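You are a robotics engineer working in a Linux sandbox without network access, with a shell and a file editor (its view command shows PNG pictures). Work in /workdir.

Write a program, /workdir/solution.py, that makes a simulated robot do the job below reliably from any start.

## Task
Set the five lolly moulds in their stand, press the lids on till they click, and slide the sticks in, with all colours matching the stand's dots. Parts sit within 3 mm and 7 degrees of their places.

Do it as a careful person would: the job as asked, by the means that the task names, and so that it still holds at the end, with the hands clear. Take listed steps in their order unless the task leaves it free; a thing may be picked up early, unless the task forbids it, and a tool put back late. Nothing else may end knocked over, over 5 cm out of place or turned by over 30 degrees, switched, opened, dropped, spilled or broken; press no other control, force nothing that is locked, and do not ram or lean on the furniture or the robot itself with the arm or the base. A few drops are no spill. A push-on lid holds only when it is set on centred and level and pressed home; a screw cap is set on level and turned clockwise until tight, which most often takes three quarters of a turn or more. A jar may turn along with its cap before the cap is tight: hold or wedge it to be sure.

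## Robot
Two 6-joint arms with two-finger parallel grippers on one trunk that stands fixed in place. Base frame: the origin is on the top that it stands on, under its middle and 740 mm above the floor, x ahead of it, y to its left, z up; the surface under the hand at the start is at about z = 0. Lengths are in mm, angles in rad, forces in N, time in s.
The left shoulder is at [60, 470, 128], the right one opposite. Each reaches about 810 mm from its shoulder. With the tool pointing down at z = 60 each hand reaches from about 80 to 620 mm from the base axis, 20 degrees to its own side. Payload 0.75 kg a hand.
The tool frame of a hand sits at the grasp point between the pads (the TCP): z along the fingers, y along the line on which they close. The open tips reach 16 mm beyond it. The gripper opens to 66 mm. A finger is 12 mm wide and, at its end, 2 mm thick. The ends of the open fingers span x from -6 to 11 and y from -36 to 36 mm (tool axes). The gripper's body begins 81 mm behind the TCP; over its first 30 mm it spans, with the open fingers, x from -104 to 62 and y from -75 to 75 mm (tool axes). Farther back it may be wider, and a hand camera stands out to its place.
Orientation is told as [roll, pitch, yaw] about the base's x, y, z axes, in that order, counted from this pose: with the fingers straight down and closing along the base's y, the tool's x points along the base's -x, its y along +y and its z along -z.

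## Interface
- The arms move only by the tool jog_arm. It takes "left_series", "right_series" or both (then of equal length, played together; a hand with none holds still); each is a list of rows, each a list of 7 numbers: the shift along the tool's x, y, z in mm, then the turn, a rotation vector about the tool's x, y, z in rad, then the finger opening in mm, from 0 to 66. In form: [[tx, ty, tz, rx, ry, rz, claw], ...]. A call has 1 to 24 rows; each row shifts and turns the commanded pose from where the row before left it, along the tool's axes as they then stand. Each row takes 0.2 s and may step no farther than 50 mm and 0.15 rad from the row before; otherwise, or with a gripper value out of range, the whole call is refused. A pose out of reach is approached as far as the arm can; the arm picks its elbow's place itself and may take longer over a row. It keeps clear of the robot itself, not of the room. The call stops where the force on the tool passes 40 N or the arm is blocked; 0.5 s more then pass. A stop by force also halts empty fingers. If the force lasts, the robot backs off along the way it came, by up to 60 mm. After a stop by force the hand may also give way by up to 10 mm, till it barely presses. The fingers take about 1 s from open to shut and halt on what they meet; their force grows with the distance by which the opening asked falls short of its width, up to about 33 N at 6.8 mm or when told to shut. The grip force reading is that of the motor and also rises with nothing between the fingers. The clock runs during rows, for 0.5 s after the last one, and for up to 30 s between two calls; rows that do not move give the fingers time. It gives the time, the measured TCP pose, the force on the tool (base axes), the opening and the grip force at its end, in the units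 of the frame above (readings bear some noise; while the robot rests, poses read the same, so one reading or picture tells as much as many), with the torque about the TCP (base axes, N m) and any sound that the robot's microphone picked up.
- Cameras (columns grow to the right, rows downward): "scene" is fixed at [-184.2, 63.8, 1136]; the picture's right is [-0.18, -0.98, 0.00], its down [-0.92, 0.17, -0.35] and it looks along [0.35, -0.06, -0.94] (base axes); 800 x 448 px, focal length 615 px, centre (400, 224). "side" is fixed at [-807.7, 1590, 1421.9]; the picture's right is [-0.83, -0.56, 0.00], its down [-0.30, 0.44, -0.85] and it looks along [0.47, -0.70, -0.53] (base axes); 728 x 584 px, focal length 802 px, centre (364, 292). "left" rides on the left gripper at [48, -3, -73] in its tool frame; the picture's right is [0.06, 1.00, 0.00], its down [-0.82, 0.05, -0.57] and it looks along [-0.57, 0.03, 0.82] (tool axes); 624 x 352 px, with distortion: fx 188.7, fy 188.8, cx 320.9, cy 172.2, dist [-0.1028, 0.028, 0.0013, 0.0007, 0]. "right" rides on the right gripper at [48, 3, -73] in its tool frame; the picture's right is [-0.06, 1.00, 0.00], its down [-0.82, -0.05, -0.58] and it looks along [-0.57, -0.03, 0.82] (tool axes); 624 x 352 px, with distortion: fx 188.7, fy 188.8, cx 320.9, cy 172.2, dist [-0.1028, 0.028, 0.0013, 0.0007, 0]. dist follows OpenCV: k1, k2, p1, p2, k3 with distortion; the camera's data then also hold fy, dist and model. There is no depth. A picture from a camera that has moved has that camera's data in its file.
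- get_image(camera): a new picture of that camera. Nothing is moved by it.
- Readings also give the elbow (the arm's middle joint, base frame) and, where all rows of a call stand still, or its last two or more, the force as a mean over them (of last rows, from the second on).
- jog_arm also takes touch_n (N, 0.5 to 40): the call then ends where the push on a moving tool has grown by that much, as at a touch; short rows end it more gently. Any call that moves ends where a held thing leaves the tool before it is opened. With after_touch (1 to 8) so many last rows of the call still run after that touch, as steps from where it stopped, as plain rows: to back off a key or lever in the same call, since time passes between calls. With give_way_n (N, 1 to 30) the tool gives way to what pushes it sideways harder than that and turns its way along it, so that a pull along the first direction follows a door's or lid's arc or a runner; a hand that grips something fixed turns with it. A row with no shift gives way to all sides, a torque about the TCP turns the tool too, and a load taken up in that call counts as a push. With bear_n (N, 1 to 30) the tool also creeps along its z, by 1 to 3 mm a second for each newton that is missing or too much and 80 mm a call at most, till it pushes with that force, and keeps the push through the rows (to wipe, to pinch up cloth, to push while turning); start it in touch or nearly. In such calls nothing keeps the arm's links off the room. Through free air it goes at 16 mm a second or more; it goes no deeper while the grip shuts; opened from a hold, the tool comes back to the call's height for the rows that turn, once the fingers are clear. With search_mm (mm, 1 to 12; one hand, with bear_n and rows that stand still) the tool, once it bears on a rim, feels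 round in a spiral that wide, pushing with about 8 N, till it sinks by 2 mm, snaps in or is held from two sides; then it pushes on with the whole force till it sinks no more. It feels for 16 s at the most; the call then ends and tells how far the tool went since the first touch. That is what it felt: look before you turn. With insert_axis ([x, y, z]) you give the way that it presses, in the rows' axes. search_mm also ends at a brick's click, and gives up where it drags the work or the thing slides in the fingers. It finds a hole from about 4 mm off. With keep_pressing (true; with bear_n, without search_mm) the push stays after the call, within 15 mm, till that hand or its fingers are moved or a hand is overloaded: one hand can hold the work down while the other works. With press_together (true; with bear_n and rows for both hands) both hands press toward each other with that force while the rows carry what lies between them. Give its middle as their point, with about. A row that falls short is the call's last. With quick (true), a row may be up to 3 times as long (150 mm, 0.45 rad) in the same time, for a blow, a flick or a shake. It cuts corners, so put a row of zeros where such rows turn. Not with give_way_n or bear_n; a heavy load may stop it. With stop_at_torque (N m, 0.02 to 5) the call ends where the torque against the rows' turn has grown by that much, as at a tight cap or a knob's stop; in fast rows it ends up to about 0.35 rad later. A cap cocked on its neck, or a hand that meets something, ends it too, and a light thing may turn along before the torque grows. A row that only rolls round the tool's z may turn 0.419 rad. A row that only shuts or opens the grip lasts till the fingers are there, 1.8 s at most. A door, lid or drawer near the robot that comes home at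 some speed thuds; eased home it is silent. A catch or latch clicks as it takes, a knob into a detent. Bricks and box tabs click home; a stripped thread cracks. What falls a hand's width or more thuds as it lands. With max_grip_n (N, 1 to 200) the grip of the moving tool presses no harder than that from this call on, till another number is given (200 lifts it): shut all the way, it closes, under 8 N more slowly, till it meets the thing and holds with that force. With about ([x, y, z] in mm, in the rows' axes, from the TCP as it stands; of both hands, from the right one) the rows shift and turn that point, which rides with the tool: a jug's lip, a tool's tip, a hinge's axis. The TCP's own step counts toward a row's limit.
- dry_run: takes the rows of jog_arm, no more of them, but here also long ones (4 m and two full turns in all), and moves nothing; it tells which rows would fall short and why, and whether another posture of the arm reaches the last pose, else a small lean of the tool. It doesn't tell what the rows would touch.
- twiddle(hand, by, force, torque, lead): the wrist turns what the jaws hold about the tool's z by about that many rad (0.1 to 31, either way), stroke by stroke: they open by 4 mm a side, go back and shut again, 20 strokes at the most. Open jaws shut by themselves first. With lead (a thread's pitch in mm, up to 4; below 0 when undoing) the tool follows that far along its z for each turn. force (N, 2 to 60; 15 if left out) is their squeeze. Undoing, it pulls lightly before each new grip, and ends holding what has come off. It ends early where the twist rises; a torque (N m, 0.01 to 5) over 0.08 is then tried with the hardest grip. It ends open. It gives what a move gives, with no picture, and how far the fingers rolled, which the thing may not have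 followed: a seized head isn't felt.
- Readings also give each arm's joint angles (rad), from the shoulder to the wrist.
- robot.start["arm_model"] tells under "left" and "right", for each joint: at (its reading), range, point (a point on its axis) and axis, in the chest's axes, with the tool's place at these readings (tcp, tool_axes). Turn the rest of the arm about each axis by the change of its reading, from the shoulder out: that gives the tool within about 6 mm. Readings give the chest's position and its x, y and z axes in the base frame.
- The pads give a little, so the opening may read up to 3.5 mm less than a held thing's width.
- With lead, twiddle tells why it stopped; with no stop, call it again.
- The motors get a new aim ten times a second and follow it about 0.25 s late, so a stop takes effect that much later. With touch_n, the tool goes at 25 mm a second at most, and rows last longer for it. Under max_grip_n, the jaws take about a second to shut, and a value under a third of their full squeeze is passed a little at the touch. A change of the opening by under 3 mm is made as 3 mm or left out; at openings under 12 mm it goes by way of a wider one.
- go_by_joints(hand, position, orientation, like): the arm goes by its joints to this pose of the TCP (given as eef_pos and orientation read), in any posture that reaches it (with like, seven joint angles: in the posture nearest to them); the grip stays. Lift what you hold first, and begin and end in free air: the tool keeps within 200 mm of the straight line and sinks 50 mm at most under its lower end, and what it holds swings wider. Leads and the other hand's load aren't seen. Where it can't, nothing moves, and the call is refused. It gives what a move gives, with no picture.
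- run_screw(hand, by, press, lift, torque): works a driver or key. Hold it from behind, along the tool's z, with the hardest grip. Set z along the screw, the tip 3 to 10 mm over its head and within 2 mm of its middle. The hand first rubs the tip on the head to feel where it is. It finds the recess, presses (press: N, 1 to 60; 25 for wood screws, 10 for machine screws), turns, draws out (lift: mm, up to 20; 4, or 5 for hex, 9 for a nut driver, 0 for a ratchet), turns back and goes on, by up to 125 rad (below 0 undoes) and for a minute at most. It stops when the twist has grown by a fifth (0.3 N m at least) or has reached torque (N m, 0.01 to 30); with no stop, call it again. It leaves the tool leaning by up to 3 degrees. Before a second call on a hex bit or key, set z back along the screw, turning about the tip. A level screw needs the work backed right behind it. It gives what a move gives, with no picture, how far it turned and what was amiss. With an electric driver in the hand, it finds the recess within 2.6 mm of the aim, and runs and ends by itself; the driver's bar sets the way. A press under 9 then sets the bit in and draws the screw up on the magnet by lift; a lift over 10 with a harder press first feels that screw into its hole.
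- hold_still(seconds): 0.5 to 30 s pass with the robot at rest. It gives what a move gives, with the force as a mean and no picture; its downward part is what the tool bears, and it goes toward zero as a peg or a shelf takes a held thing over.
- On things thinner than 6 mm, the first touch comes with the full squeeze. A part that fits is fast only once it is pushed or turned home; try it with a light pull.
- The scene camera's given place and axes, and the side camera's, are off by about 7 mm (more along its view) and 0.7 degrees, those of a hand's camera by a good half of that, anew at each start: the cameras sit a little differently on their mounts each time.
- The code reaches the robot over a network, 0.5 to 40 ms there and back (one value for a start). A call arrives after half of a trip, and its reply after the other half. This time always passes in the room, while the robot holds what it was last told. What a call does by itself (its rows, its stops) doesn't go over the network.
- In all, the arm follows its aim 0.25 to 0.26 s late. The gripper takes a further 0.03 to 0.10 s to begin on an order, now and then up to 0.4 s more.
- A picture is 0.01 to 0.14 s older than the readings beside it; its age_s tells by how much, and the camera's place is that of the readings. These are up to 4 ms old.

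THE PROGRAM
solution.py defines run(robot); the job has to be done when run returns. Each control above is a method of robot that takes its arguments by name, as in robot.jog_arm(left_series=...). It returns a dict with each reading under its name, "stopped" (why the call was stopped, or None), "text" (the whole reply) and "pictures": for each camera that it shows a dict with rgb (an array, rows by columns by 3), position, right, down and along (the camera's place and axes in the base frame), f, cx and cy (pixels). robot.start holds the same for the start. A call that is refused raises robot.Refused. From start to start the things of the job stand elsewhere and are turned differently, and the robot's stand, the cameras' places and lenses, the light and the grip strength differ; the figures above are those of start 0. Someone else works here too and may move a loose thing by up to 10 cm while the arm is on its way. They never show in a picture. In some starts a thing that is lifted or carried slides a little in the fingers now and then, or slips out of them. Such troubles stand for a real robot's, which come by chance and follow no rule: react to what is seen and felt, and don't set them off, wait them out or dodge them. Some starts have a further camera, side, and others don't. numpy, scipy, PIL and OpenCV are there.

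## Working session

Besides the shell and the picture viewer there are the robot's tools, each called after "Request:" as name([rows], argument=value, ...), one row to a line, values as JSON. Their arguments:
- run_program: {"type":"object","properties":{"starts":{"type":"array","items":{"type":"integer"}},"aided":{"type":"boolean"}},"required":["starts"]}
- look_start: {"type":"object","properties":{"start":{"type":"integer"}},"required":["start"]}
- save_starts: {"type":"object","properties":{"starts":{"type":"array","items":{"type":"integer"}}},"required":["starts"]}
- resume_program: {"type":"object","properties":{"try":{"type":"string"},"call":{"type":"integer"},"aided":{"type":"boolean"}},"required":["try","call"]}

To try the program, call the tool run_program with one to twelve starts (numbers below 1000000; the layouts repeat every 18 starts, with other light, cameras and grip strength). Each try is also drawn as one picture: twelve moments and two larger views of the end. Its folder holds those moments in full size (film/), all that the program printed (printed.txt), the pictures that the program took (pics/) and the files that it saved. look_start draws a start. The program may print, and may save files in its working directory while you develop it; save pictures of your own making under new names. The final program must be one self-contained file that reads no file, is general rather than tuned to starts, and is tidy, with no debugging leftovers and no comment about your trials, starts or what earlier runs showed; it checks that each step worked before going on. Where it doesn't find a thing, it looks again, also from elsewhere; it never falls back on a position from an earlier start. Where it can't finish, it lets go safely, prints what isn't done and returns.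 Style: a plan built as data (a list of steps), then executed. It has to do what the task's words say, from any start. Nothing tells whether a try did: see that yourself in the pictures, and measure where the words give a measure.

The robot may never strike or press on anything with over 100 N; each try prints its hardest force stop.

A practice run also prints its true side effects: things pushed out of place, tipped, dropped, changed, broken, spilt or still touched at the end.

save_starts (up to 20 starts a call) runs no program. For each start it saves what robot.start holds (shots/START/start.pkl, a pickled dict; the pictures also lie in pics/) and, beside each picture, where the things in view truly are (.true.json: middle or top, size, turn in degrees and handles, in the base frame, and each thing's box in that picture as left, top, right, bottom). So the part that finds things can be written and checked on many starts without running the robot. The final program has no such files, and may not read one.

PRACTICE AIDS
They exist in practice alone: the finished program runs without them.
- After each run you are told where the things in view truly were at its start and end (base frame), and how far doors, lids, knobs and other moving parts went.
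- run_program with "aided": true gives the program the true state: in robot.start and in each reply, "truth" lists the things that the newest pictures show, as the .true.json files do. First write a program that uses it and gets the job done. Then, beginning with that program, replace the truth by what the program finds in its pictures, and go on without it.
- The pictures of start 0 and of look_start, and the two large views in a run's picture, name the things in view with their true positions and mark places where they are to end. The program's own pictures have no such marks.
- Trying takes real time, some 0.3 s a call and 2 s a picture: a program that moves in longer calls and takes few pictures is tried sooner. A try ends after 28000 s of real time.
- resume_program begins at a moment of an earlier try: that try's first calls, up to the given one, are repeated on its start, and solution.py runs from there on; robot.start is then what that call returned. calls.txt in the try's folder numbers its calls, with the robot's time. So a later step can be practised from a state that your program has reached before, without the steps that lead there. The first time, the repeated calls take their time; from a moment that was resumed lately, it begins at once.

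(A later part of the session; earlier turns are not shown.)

```bash
cd /workdir && cat src/i_handling.py
```

```text
# ---------------------------------------------------------------- seeking a lost part

def middle(kind, T):
    return apply(T, (0, 0, -MOULD_LENGTH / 2) if kind is MOULD else kind.boxes[0].mean(0))


def nearer_arm(cell, place):
    return cell.left if place[1] > -90 else cell.right


def sightings(cell, part, views, area):
    """Fits of the part in these views, in any of its rests, on the table or on a top."""
    levels = [(0.0, area), (HOLDER_TOP, cell.holder), (STAND_TOP, cell.stand)]
    tops = {name: apply(other.pose, other.kind.boxes[0][1])[2] for (name, _), other in cell.placed.items() if name != "stick"}
    levels += [(level, cell.stand) for level in tops.values()]
    found = []
    for level, support in levels:
        if level:
            corners = apply(support.pose, box_points(support.kind.boxes[0], 300))[:, :2]
            support = np.clip([corners.min(0), corners.max(0)], *area)
        for rest in RESTS:
            if rest.kind is part.kind and np.diff(support, axis=0).min() > 10 and not (level and rest is STICK_STANDING):
                raised_rest = rest._replace(pose=shift(z=level) @ rest.pose, height=rest.height + level) if level else rest
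                found += find(raised_rest, part.colour, views, cell.screens(), support + np.array([[-30], [30]]), 2)
    return possible(part.kind, found, cell.things())


def look_closely(cell, part, place):
    """The part's pose, if it is plainly seen about this place from near by."""
    arm = nearer_arm(cell, place)
    cell.park(cell.other(arm))
    turn = -bearing(arm, place)
    views = [cell.view_of(arm, place + (0, aside, 0), 190, turn + twist) for aside, twist in ((-70, 0), (70, 0), (0, 1.2))]
    views = [view for view in views if view]
    fits = [fit(part.kind.shape, guess.pose, views, leeway(4, 5, 0.1, 0.15), 10, part.colour, cell.screens(),
                frame=pose(middle(part.kind, guess.pose)))
            for guess in sightings(cell, part, views, np.array([place[:2] - 25, place[:2] + 25]))[:6]] if views else []
    for result in possible(part.kind, fits, cell.things()):
        strengths = [view.sample(view.strength, view.project([middle(part.kind, result.pose)])) for view in views]
        if result.match > 0.71 - cell.leniency(part) and (part.colour or np.median(strengths) < 0.2):
            return result.pose
    return None


def search(cell, part):
    """Look for a lost part where it last was, with the one hand and the other, then round about, then all over the table."""
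    last, views, tried = middle(part.kind, part.pose)[:2], [], []
    beside, near = [last + (0, 50), last - (0, 50)], nearer_arm(cell, last)
    ring = [last + 130 * np.array([np.cos(a), np.sin(a)]) for a in np.arange(6) * np.pi / 3]
    for reach, tour in ((200, [(near, beside)]), (250, [(cell.other(near), beside)]),
                        (300, [(arm, [place for place in ring if nearer_arm(cell, place) is arm]) for arm in cell.arms]),
                        (1000, [(arm, SURVEY[arm.side]) for arm in cell.arms])):
        for arm, places in tour:
            cell.park(cell.other(arm))
            views += cell.views_over(arm, places)
        for guess in sightings(cell, part, views, np.clip([last - reach, last + reach], *TABLE))[:5]:
            place = middle(part.kind, guess.pose)
            if all(norm(place - other) > 25 for other in tried):
                tried.append(place)
                T = look_closely(cell, part, place)
                if T is not None:
                    part.pose, part.lost = T, False
                    return
    raise cell.miss(part, "was not found")


# ---------------------------------------------------------------- picking up and handing over

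Grip = namedtuple("Grip", "pose opening cost")      # the part's pose in the tool's frame; how wide to open for it
HOVER = 75.0
PAD = 3.5                                           # the pads' middle along the tool's x
PADS = shift(PAD, 0, 8)
FIRM, GENTLE = 18.0, 10.0                           # the squeeze for fitting a part and for passing it on
FROM_TOP, FROM_BELOW, FROM_SIDE = np.diag([1.0, -1.0, -1.0]), np.eye(3), np.array([[0, 0, 1], [1, 0, 0], [0, 1, 0]])
MEETINGS = [pose((260, 50, 165), leaning(*np.radians([120, 45, 30]))),       # where the right hand takes over
            pose((260, 0, 150), leaning(*np.radians([90, 90, 90])))]
SHARED_SPOTS = grid((110, -120), (440, 120), 30).reshape(-1, 3)              # both hands reach these


def grips(axes, quarter, depth, along, openings, most_tilt=0.0, most_lean=0.0, cost=0.0):
    """Grips with the part's origin at this depth and this far along the tool's x, the first opening the best.

    The hand may also be tilted about the line on which it closes, and leant along that line.
    """
    tilts, leans = np.unique(np.linspace(-most_tilt, most_tilt, 7)), np.unique(np.linspace(-most_lean, most_lean, 5))
    found = [Grip(shift(PAD, 0, depth + 6 * abs(tilt) + 0.4 * opening * abs(lean)) @ turned(rx(lean) @ ry(tilt))
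                  @ pose((along, 0, 0), axes @ rz(turn * np.pi / 2)), opening, cost + 20 * abs(tilt) + 30 * abs(lean) + 2.5 * rank)
             for turn, tilt, lean, (rank, opening) in product((quarter, quarter + 2), tilts, leans, enumerate(openings))]
    about = PADS @ HALF_TURN @ inv(PADS)
    return found + [grip._replace(pose=about @ grip.pose) for grip in found if axes is FROM_SIDE]


GRIPS = {"mould": [*grips(FROM_TOP, 0, 1, 0, (48, 38)), *grips(FROM_TOP, 1, 1, 0, (OPEN,), cost=1.5),
                   *grips(FROM_SIDE, 0, 8, 50, (OPEN, 55, 47), 0.3, 0.2, 1.5), *grips(FROM_SIDE, 1, 5, 50, (48, 32), 0.3, 0.2)],
         "lid": [*grips(FROM_TOP, 0, 19, 0, (54, 44), 0.45, 0.2), *grips(FROM_TOP, 1, 19, 0, (OPEN, 61), 0.45, 0.16, 1.5),
                 *grips(FROM_BELOW, 0, 2, 0, (54, 44), 0.45), *grips(FROM_BELOW, 1, 2, 0, (OPEN, 61), 0.45, cost=1.5),
                 *grips(FROM_SIDE, 0, 8, -LID_HEIGHT / 2, (OPEN, 61), 0.3)],
         "stick": [*grips(FROM_TOP, 0, -4, 0, (24, 19)), *grips(FROM_TOP, 1, -4, 0, (38,), cost=8),
                   *[grip for along in (36, 22, 8) for grip in grips(FROM_SIDE, 0, 12.5, along, (40, 28), 0.6, 0.14)],
                   *[grip for along in (36, 12) for grip in grips(FROM_SIDE, 1, 8, along, (30, 20), 0.6, 0.3)]]}


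def across(grip):
    """Which of the part's axes the fingers close along."""
    return np.abs(grip[1, :3]).argmax()


def squared(grip):
    """The pose in the tool's frame that a part takes as the pads square it up and centre it."""
    axis = grip[:3, across(grip)]
    grip = PADS @ turned(Rotation.from_rotvec(np.cross(axis * np.sign(axis[1]), (0, 1, 0))).as_matrix()) @ inv(PADS) @ grip
    return shift(y=-grip[1, 3]) @ grip


def serves(arm, part, grip):
    """Whether the right hand can fit a part that it holds like this, or the left hand leaves its top free for passing it on."""
    up, below_top = grip[:3, 2], -(inv(grip) @ PADS)[2, 3]
    if arm.side == "right":
        return up[2] < -0.7
    return max(up[0], up[2]) > 0.7 and up[2] > -0.35 and (part.kind is LID or below_top > 27)


def rank_grips(cell, part, resting, margin=0.1):
    """The grips from above on a part that rests like this, as (merit, arm, grip), the roomiest and plainest first."""
    ranked, things = [], cell.things(part)
    for grip, arm in product(GRIPS[part.kind.name], cell.arms):
        T = resting @ inv(grip.pose)
        if T[2, 2] < -0.75 and all(arm.solve(at, margin) is not None for at in (T, T @ shift(z=-HOVER), shift(z=HOVER) @ T)):
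            q, points = arm.solve(T), hand_points(grip.opening)
            room = min(gap(apply(T @ shift(z=-back), points), things) for back in (0, HOVER / 2, HOVER))
            cost = grip.cost + 0.3 * abs(q[5] - q[0]) + 9 * (not serves(arm, part, grip.pose)) + 6 * cell.misses[part, id(grip)]
            ranked += [(min(room, 12) - cost, arm, grip)] if room > 1.5 else []
    return sorted(ranked, key=lambda entry: -entry[0])


def choose_grip(cell, part):
    """The arm, the grip and the way there; None if there is no such."""
    for _, arm, grip in rank_grips(cell, part, part.pose)[:150]:
        cell.park(cell.other(arm))
        if abs(arm.width - grip.opening) > 4:       # a dry run goes by the opening that the fingers have
            arm.grip(grip.opening)
        T, arm.opening = part.pose @ inv(grip.pose), grip.opening
        inward = pose(10 * unit((shoulder(arm.side) - T[:3, 3]) * [1, 1, 0]))
        descent = [inverse(arm.side, inward @ T @ shift(z=z)) for z in (-75, -60, -45, -30, -15, 0, 8)]
        way = cell.way_to(arm, T @ shift(z=-HOVER))
        if way is not None and arm.can_follow(way, descent):
            return arm, grip, way
    return None


def locate(cell, part, view, within):
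    """Refine a resting part's pose."""
    result = fit(part.kind.shape, part.pose, [view], leeway(within / 2, 2, within / 100, 0.01), within, part.colour,
                 cell.screens(part), frame=pose(middle(part.kind, part.pose)))
    if result.match < 0.56 - cell.leniency(part) or result.count < 30:
        raise cell.miss(part, "is not where it was")
    part.pose = result.pose


def measure_hold(arm, view):
    """Measure how the held part sits in the fingers, where it may have slid, swung or rolled. Tells whether it was seen."""
    part, expected, fits = *arm.load, []
    for roll, swing_by, slide in [(0, *both) for both in product((0, -0.3, 0.3, -0.6, 0.6), (0, 10))] + [(-0.17, 0, 0), (0.17, 0, 0)]:
        guess = view.tool @ PADS @ pose((0, 0, slide), rx(roll) @ ry(swing_by)) @ inv(PADS) @ expected
        fits.append(fit(part.kind.shape, guess, [view], [4, 1.5, 4, 0.015 + abs(roll) / 4, 0.12, 0.015], 12, part.colour,
                        frame=view.tool @ PADS))
        if fits[0].match > 0.78:
            break
    best = max(fits, key=lambda result: result.match - np.dot(apart(view.tool @ expected, result.pose), (0.006, 0.2)))
    if best.match > 0.58:
        arm.load = Load(part, inv(view.tool) @ best.pose)
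    return best.match > 0.58


def look_at_hold(cell, arm):
    """A view in which the held part has been measured; if it does not show, against another background."""
    start = arm.tool
    for aside in ((0, 0, 0), (0, -50, 10), (-50, 0, 10)):
        if any(aside):
            cell.travel(arm, pose(aside) @ start)
        view = arm.look()
        if measure_hold(arm, view):
            return view
    raise Trouble(f"the {arm.load.thing} is not seen in the fingers")


def is_flipped(lid, T, view):
    """Whether a lid is the other way up than this pose says: its slit lies nearer to its underside than to its top."""
    as_told, flipped = (view.sample(view.tint(lid.colour), view.project(apply(way, SLIT))).mean() for way in (T, T @ LID_FLIP))
    return as_told > flipped + 0.05


def held_part(cell):
    return next((arm.load.thing for arm in cell.arms if arm.load), None)


def close_on(arm, part, grip, squeeze):
    """Shut the fingers on a part that lies between them."""
    size = np.diff(part.kind.boxes[0], axis=0)[0, across(grip.pose)]
    arm.grip(0, max_grip_n=squeeze)
    if not max(size - 11, 6) < arm.width < size + 3:
        arm.grip(grip.opening)
        raise Trouble(f"the {part} was not between the fingers")
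    arm.load = Load(part, squared(inv(arm.tool) @ part.pose))


def let_go(arm, by=8.0, back=45.0):
    """Open the fingers a little and draw the hand back."""
    part = arm.load.thing
    part.pose, arm.load = arm.tool @ arm.load.grip, None
    arm.grip(arm.width + by)
    arm.move(arm.tool @ shift(z=-back), pace=20, rest=1)


def pick(cell, part, arm, grip, way):
    tool_at = lambda back: part.pose @ inv(grip.pose) @ shift(z=-back)
    cell.misses[part, id(grip)] += 1
    arm.follow(way, rest=1)
    for within, back in ((20, 36), (10, 1)):
        locate(cell, part, arm.look(), within)
        arm.move(tool_at(back), pace=18, rest=1)
    arm.settle(tool_at(0), 1.5)
    close_on(arm, part, grip, FIRM if arm is cell.right and serves(arm, part, grip.pose) else GENTLE)
    arm.move(shift(z=HOVER) @ tool_at(0), pace=20, rest=1)
    cell.misses[part, id(grip)] -= 1


def plan_drag(cell, part):
    """The arm, its pose with the shut fingertips on a lying part's top, and a shift that takes the part into the open."""
    things, hand = cell.things(part), hand_points(0)
    own = [apply(part.pose, box_points(corners)) for corners in part.kind.boxes]
    top, own = np.r_[own[0].mean(0)[:2], own[0][:, 2].max()], np.concatenate(own)
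    headings = np.arange(12) * np.pi / 6
    pulls = [pull for pull in (60 * rz(a)[:, 0] for a in headings)
             if min(gap(own + share * pull, things) for share in (0.2, 0.5, 1)) > min(gap(own, things), 10) - 1]
    pulls.sort(key=lambda pull: norm(top + pull - (240, 0, 0)) / 4 - min(gap(own + pull, things), 50))
    for pull, lean, toward, yaw, arm in product(pulls if top[2] < 60 else (), (0.02, 0.25, 0.5, 0.7), headings, headings[::2], cell.arms):
        T = pose(top, leaning(yaw, lean, toward)) @ shift(-2.5, 0, -16)
        stops = [T @ shift(z=-HOVER), T, pose(pull / 2) @ T, pose(pull) @ T, pose(pull) @ T @ shift(z=-HOVER)]
        if all(arm.solve(at, 0.1) is not None and gap(apply(at, hand), things) > 4 for at in stops):
            return arm, T, pull
    raise Trouble(f"there is no way to grip the {part}")


def drag_clear(cell, part):
    """Draw a part out from where there is no room to grip it."""
    arm, T, pull = plan_drag(cell, part)
    cell.park(cell.other(arm))
    arm.opening, planned = 30.0, part.pose
    cell.travel(arm, T @ shift(z=-HOVER))
    locate(cell, part, arm.look(), 15)
    T = pose(middle(part.kind, part.pose) - middle(part.kind, planned)) @ T
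    arm.grip(0)
    arm.move(T @ shift(z=-15), pace=15, rest=1)
    arm.settle(T @ shift(z=-14), 2.0, tries=3)
    part.pose, part.lost = pose(pull / 2) @ part.pose, True
    for stop in (shift(z=-5) @ T, pose(pull - (0, 0, 9)) @ T, pose(pull) @ T @ shift(z=-HOVER)):
        arm.move(stop, pace=10, rest=1, free=False)
    arm.grip(30)


def free_spots(cell, arm):
    """Where the held part can be set down, as the tool's pose and the part's at rest; the roomiest and most level first."""
    part, grip = arm.load
    widest, own = hand_points(OPEN), np.concatenate([box_points(corners) for corners in part.kind.boxes])
    rooms = [(gap(spot + box_points(box((-25, 25), (-25, 25), (5, 5))), cell.things(part)), spot) for spot in SHARED_SPOTS]
    choices = []
    for rest, twin, tilt in product(RESTS + [LID_UPSIDE_DOWN], (np.eye(4), HALF_TURN), np.arange(-0.6, 0.61, 0.2)):
        resting = rest.pose @ twin
        T = resting @ inv(grip) @ PADS @ turned(ry(tilt)) @ inv(PADS)
        T = shift(z=apply(resting, own)[:, 2].min() - apply(T @ grip, own)[:, 2].min()) @ T
        if rest.kind is part.kind and rest is not STICK_STANDING and apply(T, widest)[:, 2].min() > 1 and T[2, 2] < -0.3:
            choices += [(100 * abs(tilt) + 10 * T[2, 2] + 3 * abs(yaw) + norm(spot - (240, 0, 0)) / 30 - min(room, 50) / 4
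                         + cell.chance.uniform(0, 2), pose(spot, rz(yaw)) @ [T, resting])
                        for yaw in np.radians([0, 45, -45, 90, -90, 180]) for room, spot in rooms if room > 10]
    points = hand_points(min(arm.width + 12, OPEN), arm.load)
    for room, (_, (T, resting)) in product((20, 6), sorted(choices, key=lambda choice: choice[0])[:1500]):
        if all(arm.solve(at, 0.1) is not None for at in (T, T @ shift(z=-HOVER), shift(z=HOVER) @ T)) \
                and all(gap(apply(at, points), cell.things(part)) > room for at in (T, T @ shift(z=-HOVER))):
            yield T, resting


def choose_spot(cell, arm):
    """A free spot from which the held part can be taken up in a grip that serves; failing that, any."""
    part, spots = arm.load.thing, list(islice(free_spots(cell, arm), 40))
    if not spots:
        raise Trouble(f"there is no free spot for the {part}")
    return next((spot for spot in spots for _, taker, grip in rank_grips(cell, part, spot[1], 0.2)[:1]
                 if serves(taker, part, grip.pose)), spots[0])


def put_down(cell, arm):
    cell.park(cell.other(arm))
    measure_hold(arm, arm.look())
    there, resting = choose_spot(cell, arm)
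    cell.travel(arm, shift(z=HOVER) @ there)
    arm.move(shift(z=22) @ there, pace=18, rest=1)
    part, grip = arm.load
    measure_hold(arm, arm.look())
    arm.move(shift(z=-1) @ there @ grip @ inv(arm.load.grip), pace=8, rest=1, free=False)
    let_go(arm, 12, HOVER)
    part.pose = resting


def plan_meeting(cell):
    """How the right hand is to grip what the left one holds, and the left hand's pose for that."""
    giver, held = cell.left, cell.left.load
    choices = [(grip, meeting @ grip.pose @ inv(held.grip)) for meeting in MEETINGS for grip in GRIPS[held.thing.kind.name]
               if grip.pose[2, 2] < -0.999 and across(grip.pose) != across(held.grip)]
    for grip, T in sorted(choices, key=lambda choice: choice[1][2, 2] + choice[1][1, 2] + 0.01 * choice[0].cost):
        if giver.solve(T @ shift(z=-70), 0.1) is not None and cell.way_to(giver, T) is not None:
            return grip, T
    raise Trouble(f"the {held.thing} cannot be passed on")


def hand_over(cell):
    """Pass what the left hand holds to the right hand, which takes it by its top."""
    giver, taker, part = cell.left, cell.right, cell.left.load.thing
    cell.park(taker)
    grip, T = plan_meeting(cell)
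    cell.travel(giver, T)
    measure_hold(giver, giver.look())
    part.pose = giver.tool @ giver.load.grip
    tool_at = lambda back: found @ inv(grip.pose) @ shift(z=-back)
    found, taker.opening = part.pose, grip.opening
    cell.travel(taker, tool_at(85))
    taker.move(tool_at(42), pace=20, rest=1)
    view, fits = taker.look(), []
    for aside in ((0, 0), (14, 0), (-14, 0), (0, 14), (0, -14)):
        guess = found @ shift(*aside)
        screens = [Thing(FINGER, guess @ inv(found) @ finger.pose) for finger in fingers(giver)]
        fits.append(fit(part.kind.shape, guess, [view], leeway(5, 5, 0.03, 0.04), 16, part.colour, screens))
        if fits[0].match > 0.72:
            break
    found, match, _ = max(fits, key=lambda result: result.match)
    if match < 0.6:
        raise Trouble(f"the {part} is not seen in the other hand")
    taker.move(tool_at(26), pace=15)
    taker.move(tool_at(0), pace=15, rest=1)
    taker.settle(tool_at(0), 1.5)
    part.pose = found
    close_on(taker, part, grip, FIRM)
    let_go(giver, 20, 70)
    cell.park(giver)


def fetch(cell, part):
    """Get a part into the right hand, held by its top."""
    for _ in range(8):
        if part.lost:
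            search(cell, part)
        arm = next((arm for arm in cell.arms if arm.load), None)
        if arm is None:
            if choice := choose_grip(cell, part):
                pick(cell, part, *choice)
            else:
                drag_clear(cell, part)
        elif not serves(arm, *arm.load):
            put_down(cell, arm)
        elif arm is cell.left:
            hand_over(cell)
        else:
            return
    raise Trouble(f"the {part} could not be brought into the right hand")
```

```bash
cd /workdir && cat src/j_fitting.py; cat dev/tail_run.py; cat dev/build.py; cat dev/ed.py
```

```text
# ---------------------------------------------------------------- fitting the parts

# How a part sits: on what, how far its origin is above that one's, how far it sinks after it enters, and its lowest point.
Seat = namedtuple("Seat", "under height depth lowest")
SEATS = {"mould": Seat(None, STAND_TOP + COLLAR, MOULD_LENGTH - COLLAR, -MOULD_LENGTH),
         "lid": Seat("mould", -4.5, 4.5, 0.0),
         "stick": Seat("lid", LID_FLOOR + HANDLE, STICK_LENGTH - HANDLE, -STICK_LENGTH)}
PRESS_GRIP = pose((PAD, 0, 16 + LID_FLOOR), FROM_TOP)       # a lid, when the fingertips stand in its tray
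SEAT_VIEWS = [(-0.8, 0.45, -0.8), (-0.8, 0.45, 0.8), (0.8, 0.4, 0.0)]     # turn, lean and its heading, from the arm's bearing


def seat_pose(cell, name, slot):
    seat = SEATS[name]
    base = cell.placed[seat.under, slot].pose if seat.under else cell.stand.pose @ shift(y=SLOTS[slot])
    return base @ shift(z=seat.height)


def move_stand(cell, T):
    for part in cell.placed.values():
        part.pose = T @ inv(cell.stand.pose) @ part.pose
    cell.stand.pose = T


def locate_stand(cell, view):
    """Refine the stand's pose, and with it that of all it holds. Tells whether it was seen."""
    result = fit(STAND_FACE, cell.stand.pose, [view], leeway(3, 2, 0.02), 6, behind=cell.screens(cell.stand),
                 frame=cell.stand.pose @ shift(z=STAND_TOP))
    seen = result.match > 0.6 and result.count > 25
    if seen:
        move_stand(cell, result.pose)
    return seen


def seek_stand(cell):
    """Find the stand again by its dots."""
    for aside in (0, 110, -110):
        for view in cell.views_over(cell.right, apply(cell.stand.pose, (0, aside, 0))[:2], 260, STAND_TOP):
            place, pairs = match_dots(find_spots(view), cell.hues)
            if pairs:
                move_stand(cell, place)
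                if locate_stand(cell, view):
                    return


def locate_seated(cell, part, slot, view, within=2.0):
    """Refine the pose of a part that should be in its seat. Tells whether it is seen there."""
    seat = seat_pose(cell, part.kind.name, slot)
    result = fit(part.kind.shape, seat, [view], leeway(1.5, 1, 0.03, 0.01), 4, part.colour, cell.screens(part))
    off = to_vector(inv(seat) @ result.pose)
    plain = result.match > (0.8 if part.kind is STICK else 0.6) - cell.leniency(part) and result.count > 40
    seen = plain and norm(off[:3] * [1, 1, 0.6]) < within and norm(off[3:]) < 0.07
    if seen:
        part.pose, part.lost = seat @ pose((*off[:2], 0), rz(off[5])), False
    return seen


def is_seated(cell, part, slot, here=False):
    """Whether the part is seen in its seat, from where the hand is or else from elsewhere."""
    target = seat_pose(cell, part.kind.name, slot)[:3, 3]
    for way in [None] * here + SEAT_VIEWS:
        view = cell.view_of(cell.right, target, 150, *way) if way else cell.right.look()
        if view:
            locate_stand(cell, view)
            if locate_seated(cell, part, slot, view, 4.0 if part.kind is STICK else 2.4):
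                return True
    return False


def has_room(cell, seated):
    """Whether the right hand can bring what it holds down to this pose of the tool, and open there."""
    arm = cell.right
    return (all(arm.solve(shift(z=lift) @ seated, 0.1) is not None for lift in (0, 40))
            and gap(apply(seated, hand_points(arm.width + 8)), cell.around(arm)) > -4.5)


def plan_insertion(cell, name, slot):
    """Which way round to set the held part, and the hand's pose from which to see both it and its seat."""
    arm, depth, choices = cell.right, SEATS[name].depth, []
    for half, (lift, aside) in product((np.eye(4), HALF_TURN), ((38, 45), (24, 45), (24, 20))):
        seated = seat_pose(cell, name, slot) @ half @ inv(arm.load.grip)
        watch = shift(z=depth + lift) @ seated @ shift(x=-aside)
        joints = [arm.solve(T, 0.1) for T in (shift(z=depth + 24) @ seated, watch)]
        if all(q is not None for q in joints) and has_room(cell, seated):
            room = gap(apply(watch, hand_points(arm.width, arm.load)), cell.around(arm))
            choices.append((min(room, 12) / 2 + (lift + aside) / 20 - abs(joints[0][5]), half, watch))
    if not choices:
        put_down(cell, arm)
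        raise Trouble(f"the {name} was not held so that it reaches its seat")
    return max(choices, key=lambda choice: choice[0])[1:]


def insert(cell, part, slot):
    """Lower the part that the right hand holds into its seat. Tells whether it went in; if not, it is lifted off again.

    The oftener it has balked, the less the measured place and height of the seat are trusted.
    """
    arm, name, balks = cell.right, part.kind.name, cell.misses[part, "seat"]
    seat, aside = SEATS[name], cell.chance.normal(0, min(0.15 * balks, 1.2), 2)
    half, watch = plan_insertion(cell, name, slot)
    tool_at = lambda height: seat_pose(cell, name, slot) @ half @ shift(*aside, height) @ inv(arm.load.grip)
    height_now = lambda: (inv(seat_pose(cell, name, slot)) @ arm.tool @ arm.load.grip)[2, 3]
    cell.travel(arm, watch)
    view = look_at_hold(cell, arm)
    if part.kind is LID and is_flipped(part, view.tool @ arm.load.grip, view):
        arm.load = Load(part, arm.load.grip @ LID_FLIP)
        raise Trouble(f"the {part} is upside down")
    if not any([locate_stand(cell, view), seat.under and locate_seated(cell, cell.placed[seat.under, slot], slot, view)]):
        seek_stand(cell)
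        return False
    if not has_room(cell, tool_at(0)):
        return False
    arm.move(tool_at(seat.depth + 22), pace=20)
    arm.move(tool_at(seat.depth + 5), pace=10, rest=1)
    arm.settle(tool_at(seat.depth + 4), 0.9, apply(arm.load.grip, (0, 0, seat.lowest)), tries=4)
    deep = [(seat.depth - 8, 5, 5.2), (seat.depth - 22, 7, 7), (-3, 10, 8)]       # height, pace, by how much it may trail
    shallow = [(seat.depth - 8, 5, 5.2 + min(0.6 * balks, 1.8))]
    for height, pace, trail in shallow if part.kind is LID else deep:
        arm.move(tool_at(height), pace, rest=1, free=False)
        if height_now() > height + trail and not arm.clicked:
            cell.misses[part, "seat"] += 1
            arm.move(tool_at(seat.depth + 22), pace=10, free=False)
            return False
    return True


def place(cell, part, slot):
    """Bring a part into its seat. One that was lost right over it may have dropped in by itself."""
    over_seat = norm((part.pose - seat_pose(cell, part.kind.name, slot))[:2, 3]) < 30
    if not (over_seat and held_part(cell) is not part and is_seated(cell, part, slot)):
        fetch(cell, part)
        if not any(insert(cell, part, slot) for _ in range(3)):
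            raise Trouble(f"the {part} does not go into its seat")
        let_go(cell.right)
        from_above = part.kind is not STICK         # a stick is lost against its lid from there
        if not is_seated(cell, part, slot, from_above) and not cell.right.clicked:
            raise cell.miss(part, "is not in its seat")
    cell.placed[part.kind.name, slot] = part


def set_mould(cell, slot):
    """Take the mould that is hardest to get at first, while the stand is still low."""
    def urgency(mould):
        ranked = [] if held_part(cell) or mould.lost else rank_grips(cell, mould, mould.pose)
        return mould is held_part(cell), mould.lost, -ranked[0][0] if ranked else -np.inf

    place(cell, max(cell.loose(MOULD), key=urgency), slot)


def set_lid(cell, slot):
    place(cell, *cell.loose(LID, cell.colours[slot]), slot)


def press_lid(cell, slot):
    """Press on the lid's tray with the fingertips, ever harder, till it has clicked and is home. One that does not click is set on anew."""
    if ("lid", slot) not in cell.placed:
        set_lid(cell, slot)
    arm, lid = cell.right, cell.placed["lid", slot]
    twins = [lid.pose @ half @ inv(PRESS_GRIP) for half in (np.eye(4), HALF_TURN)]
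    T = min(twins, key=lambda twin: np.inf if (q := arm.solve(twin, 0.1)) is None else abs(q[5] - arm.joints[5]))
    arm.opening = 13.0
    for most in (31, 36):
        cell.travel(arm, T @ shift(z=-30))
        arm.move(T @ shift(z=-11), pace=10, rest=1)
        arm.settle(T @ shift(z=-10), 1.8, tries=3)
        with suppress(Trouble):     # a stop by force only ends the pressing
            for depth in (6, 11, 15, 18, 21, 24, 27, 30):
                arm.move(T @ shift(z=depth), pace=8, rest=2, free=False)
                if arm.reply["right_wrist_force"][2] > (18 if arm.clicked else most):
                    break
        arm.move(T @ shift(z=-40), pace=15, free=False)
        if arm.clicked:
            arm.clicked = False
            return
    del cell.placed["lid", slot]
    fetch(cell, lid)
    raise Trouble(f"the {lid} did not click")


def slide_stick(cell, slot):
    place(cell, *cell.loose(STICK, cell.colours[slot]), slot)


def clear_hands(cell):
    for arm in cell.arms:
        cell.park(arm)


def recover(cell):
    """Note what has left the fingers, and draw the hands back into free air."""
    reply = cell.robot.hold_still(seconds=1.5)
    for arm in cell.arms:
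        arm.note(reply)
        if arm.load and arm.width < 5:
            arm.lose_load()
        if not arm.load and not arm.opening:
            arm.grip(max(arm.width + 8, 30))
    if cell.left.load and cell.right.load:
        let_go(cell.left, 20, 70)
    arms = sorted(cell.arms, key=lambda arm: arm.load is not None)
    for arm in arms:
        for _ in range(4):
            points = apply(arm.tool, hand_points(arm.width, arm.load))
            if min(gap(points, cell.around(arm)), points[:, 2].min() - 20) < ROOMY:
                with suppress(Trouble):
                    arm.move(shift(z=25) @ arm.tool if arm.load else arm.tool @ shift(z=-25), pace=13, free=False)
    for arm in arms + arms[:1]:
        with suppress(Trouble):
            cell.park(arm)
    for arm in arms:
        if arm.tool[2, 3] > 190:
            arm.go_by_joints(arm.solve(HOME[arm.side]))


def set_aside(cell):
    """Put down whatever is held."""
    for arm in cell.arms:
        if arm.load:
            put_down(cell, arm)
def run(robot):
    cell=begin(robot,RESUME); first=getattr(cell,'step',0); t0=time.time()
    G=globals(); att0=attempt
    def att1(cell,title,action,arguments=()):
        def act(*a):
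            try: action(*a)
            except Exception as e: note('TROUBLE',title,repr(e),[f.name for f in traceback.extract_tb(e.__traceback__)][1:]); raise
        ok=att0(cell,title,act,arguments)
        if title=='draw back': ckpt(cell,'recovered')
        return ok
    G['attempt']=att1
    for k,step in enumerate(PLAN):
        if k<first: continue
        cell.step=k
        if k>2: ckpt(cell,'%s t=%d'%(step.title,time.time()-t0))
        if not carry_out(cell,step): print('NOT DONE',step.title); return
    print('ALL DONE')
"""python3 dev/build.py [tail.py [RESUME]]: concatenate src into solution.py, with a development tail if given."""
import glob,sys
s=''.join(open(f).read() for f in sorted(glob.glob('/workdir/src/*.py')))
if len(sys.argv)>1:
    s+='\n\nimport sys; sys.path.insert(0,"/workdir/dev")\nfrom harness import *\nnp.set_printoptions(precision=3,suppress=True,linewidth=200)\n'
    s+='RESUME=%r\n'%(sys.argv[2] if len(sys.argv)>2 else None)+open('/workdir/dev/common_tail.py').read()+open(sys.argv[1]).read()
open('/workdir/solution.py','w').write(s)
def sub(f,a,b,n=1):
    s=open('/workdir/src/'+f+'.py').read(); assert s.count(a)>=1,(f,a); open('/workdir/src/'+f+'.py','w').write(s.replace(a,b) if n==0 else s.replace(a,b,n))
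def between(f,a,b,new):
    s=open('/workdir/src/'+f+'.py').read(); i=s.index(a); j=s.index(b,i) if b else len(s); open('/workdir/src/'+f+'.py','w').write(s[:i]+new+s[j:])
```

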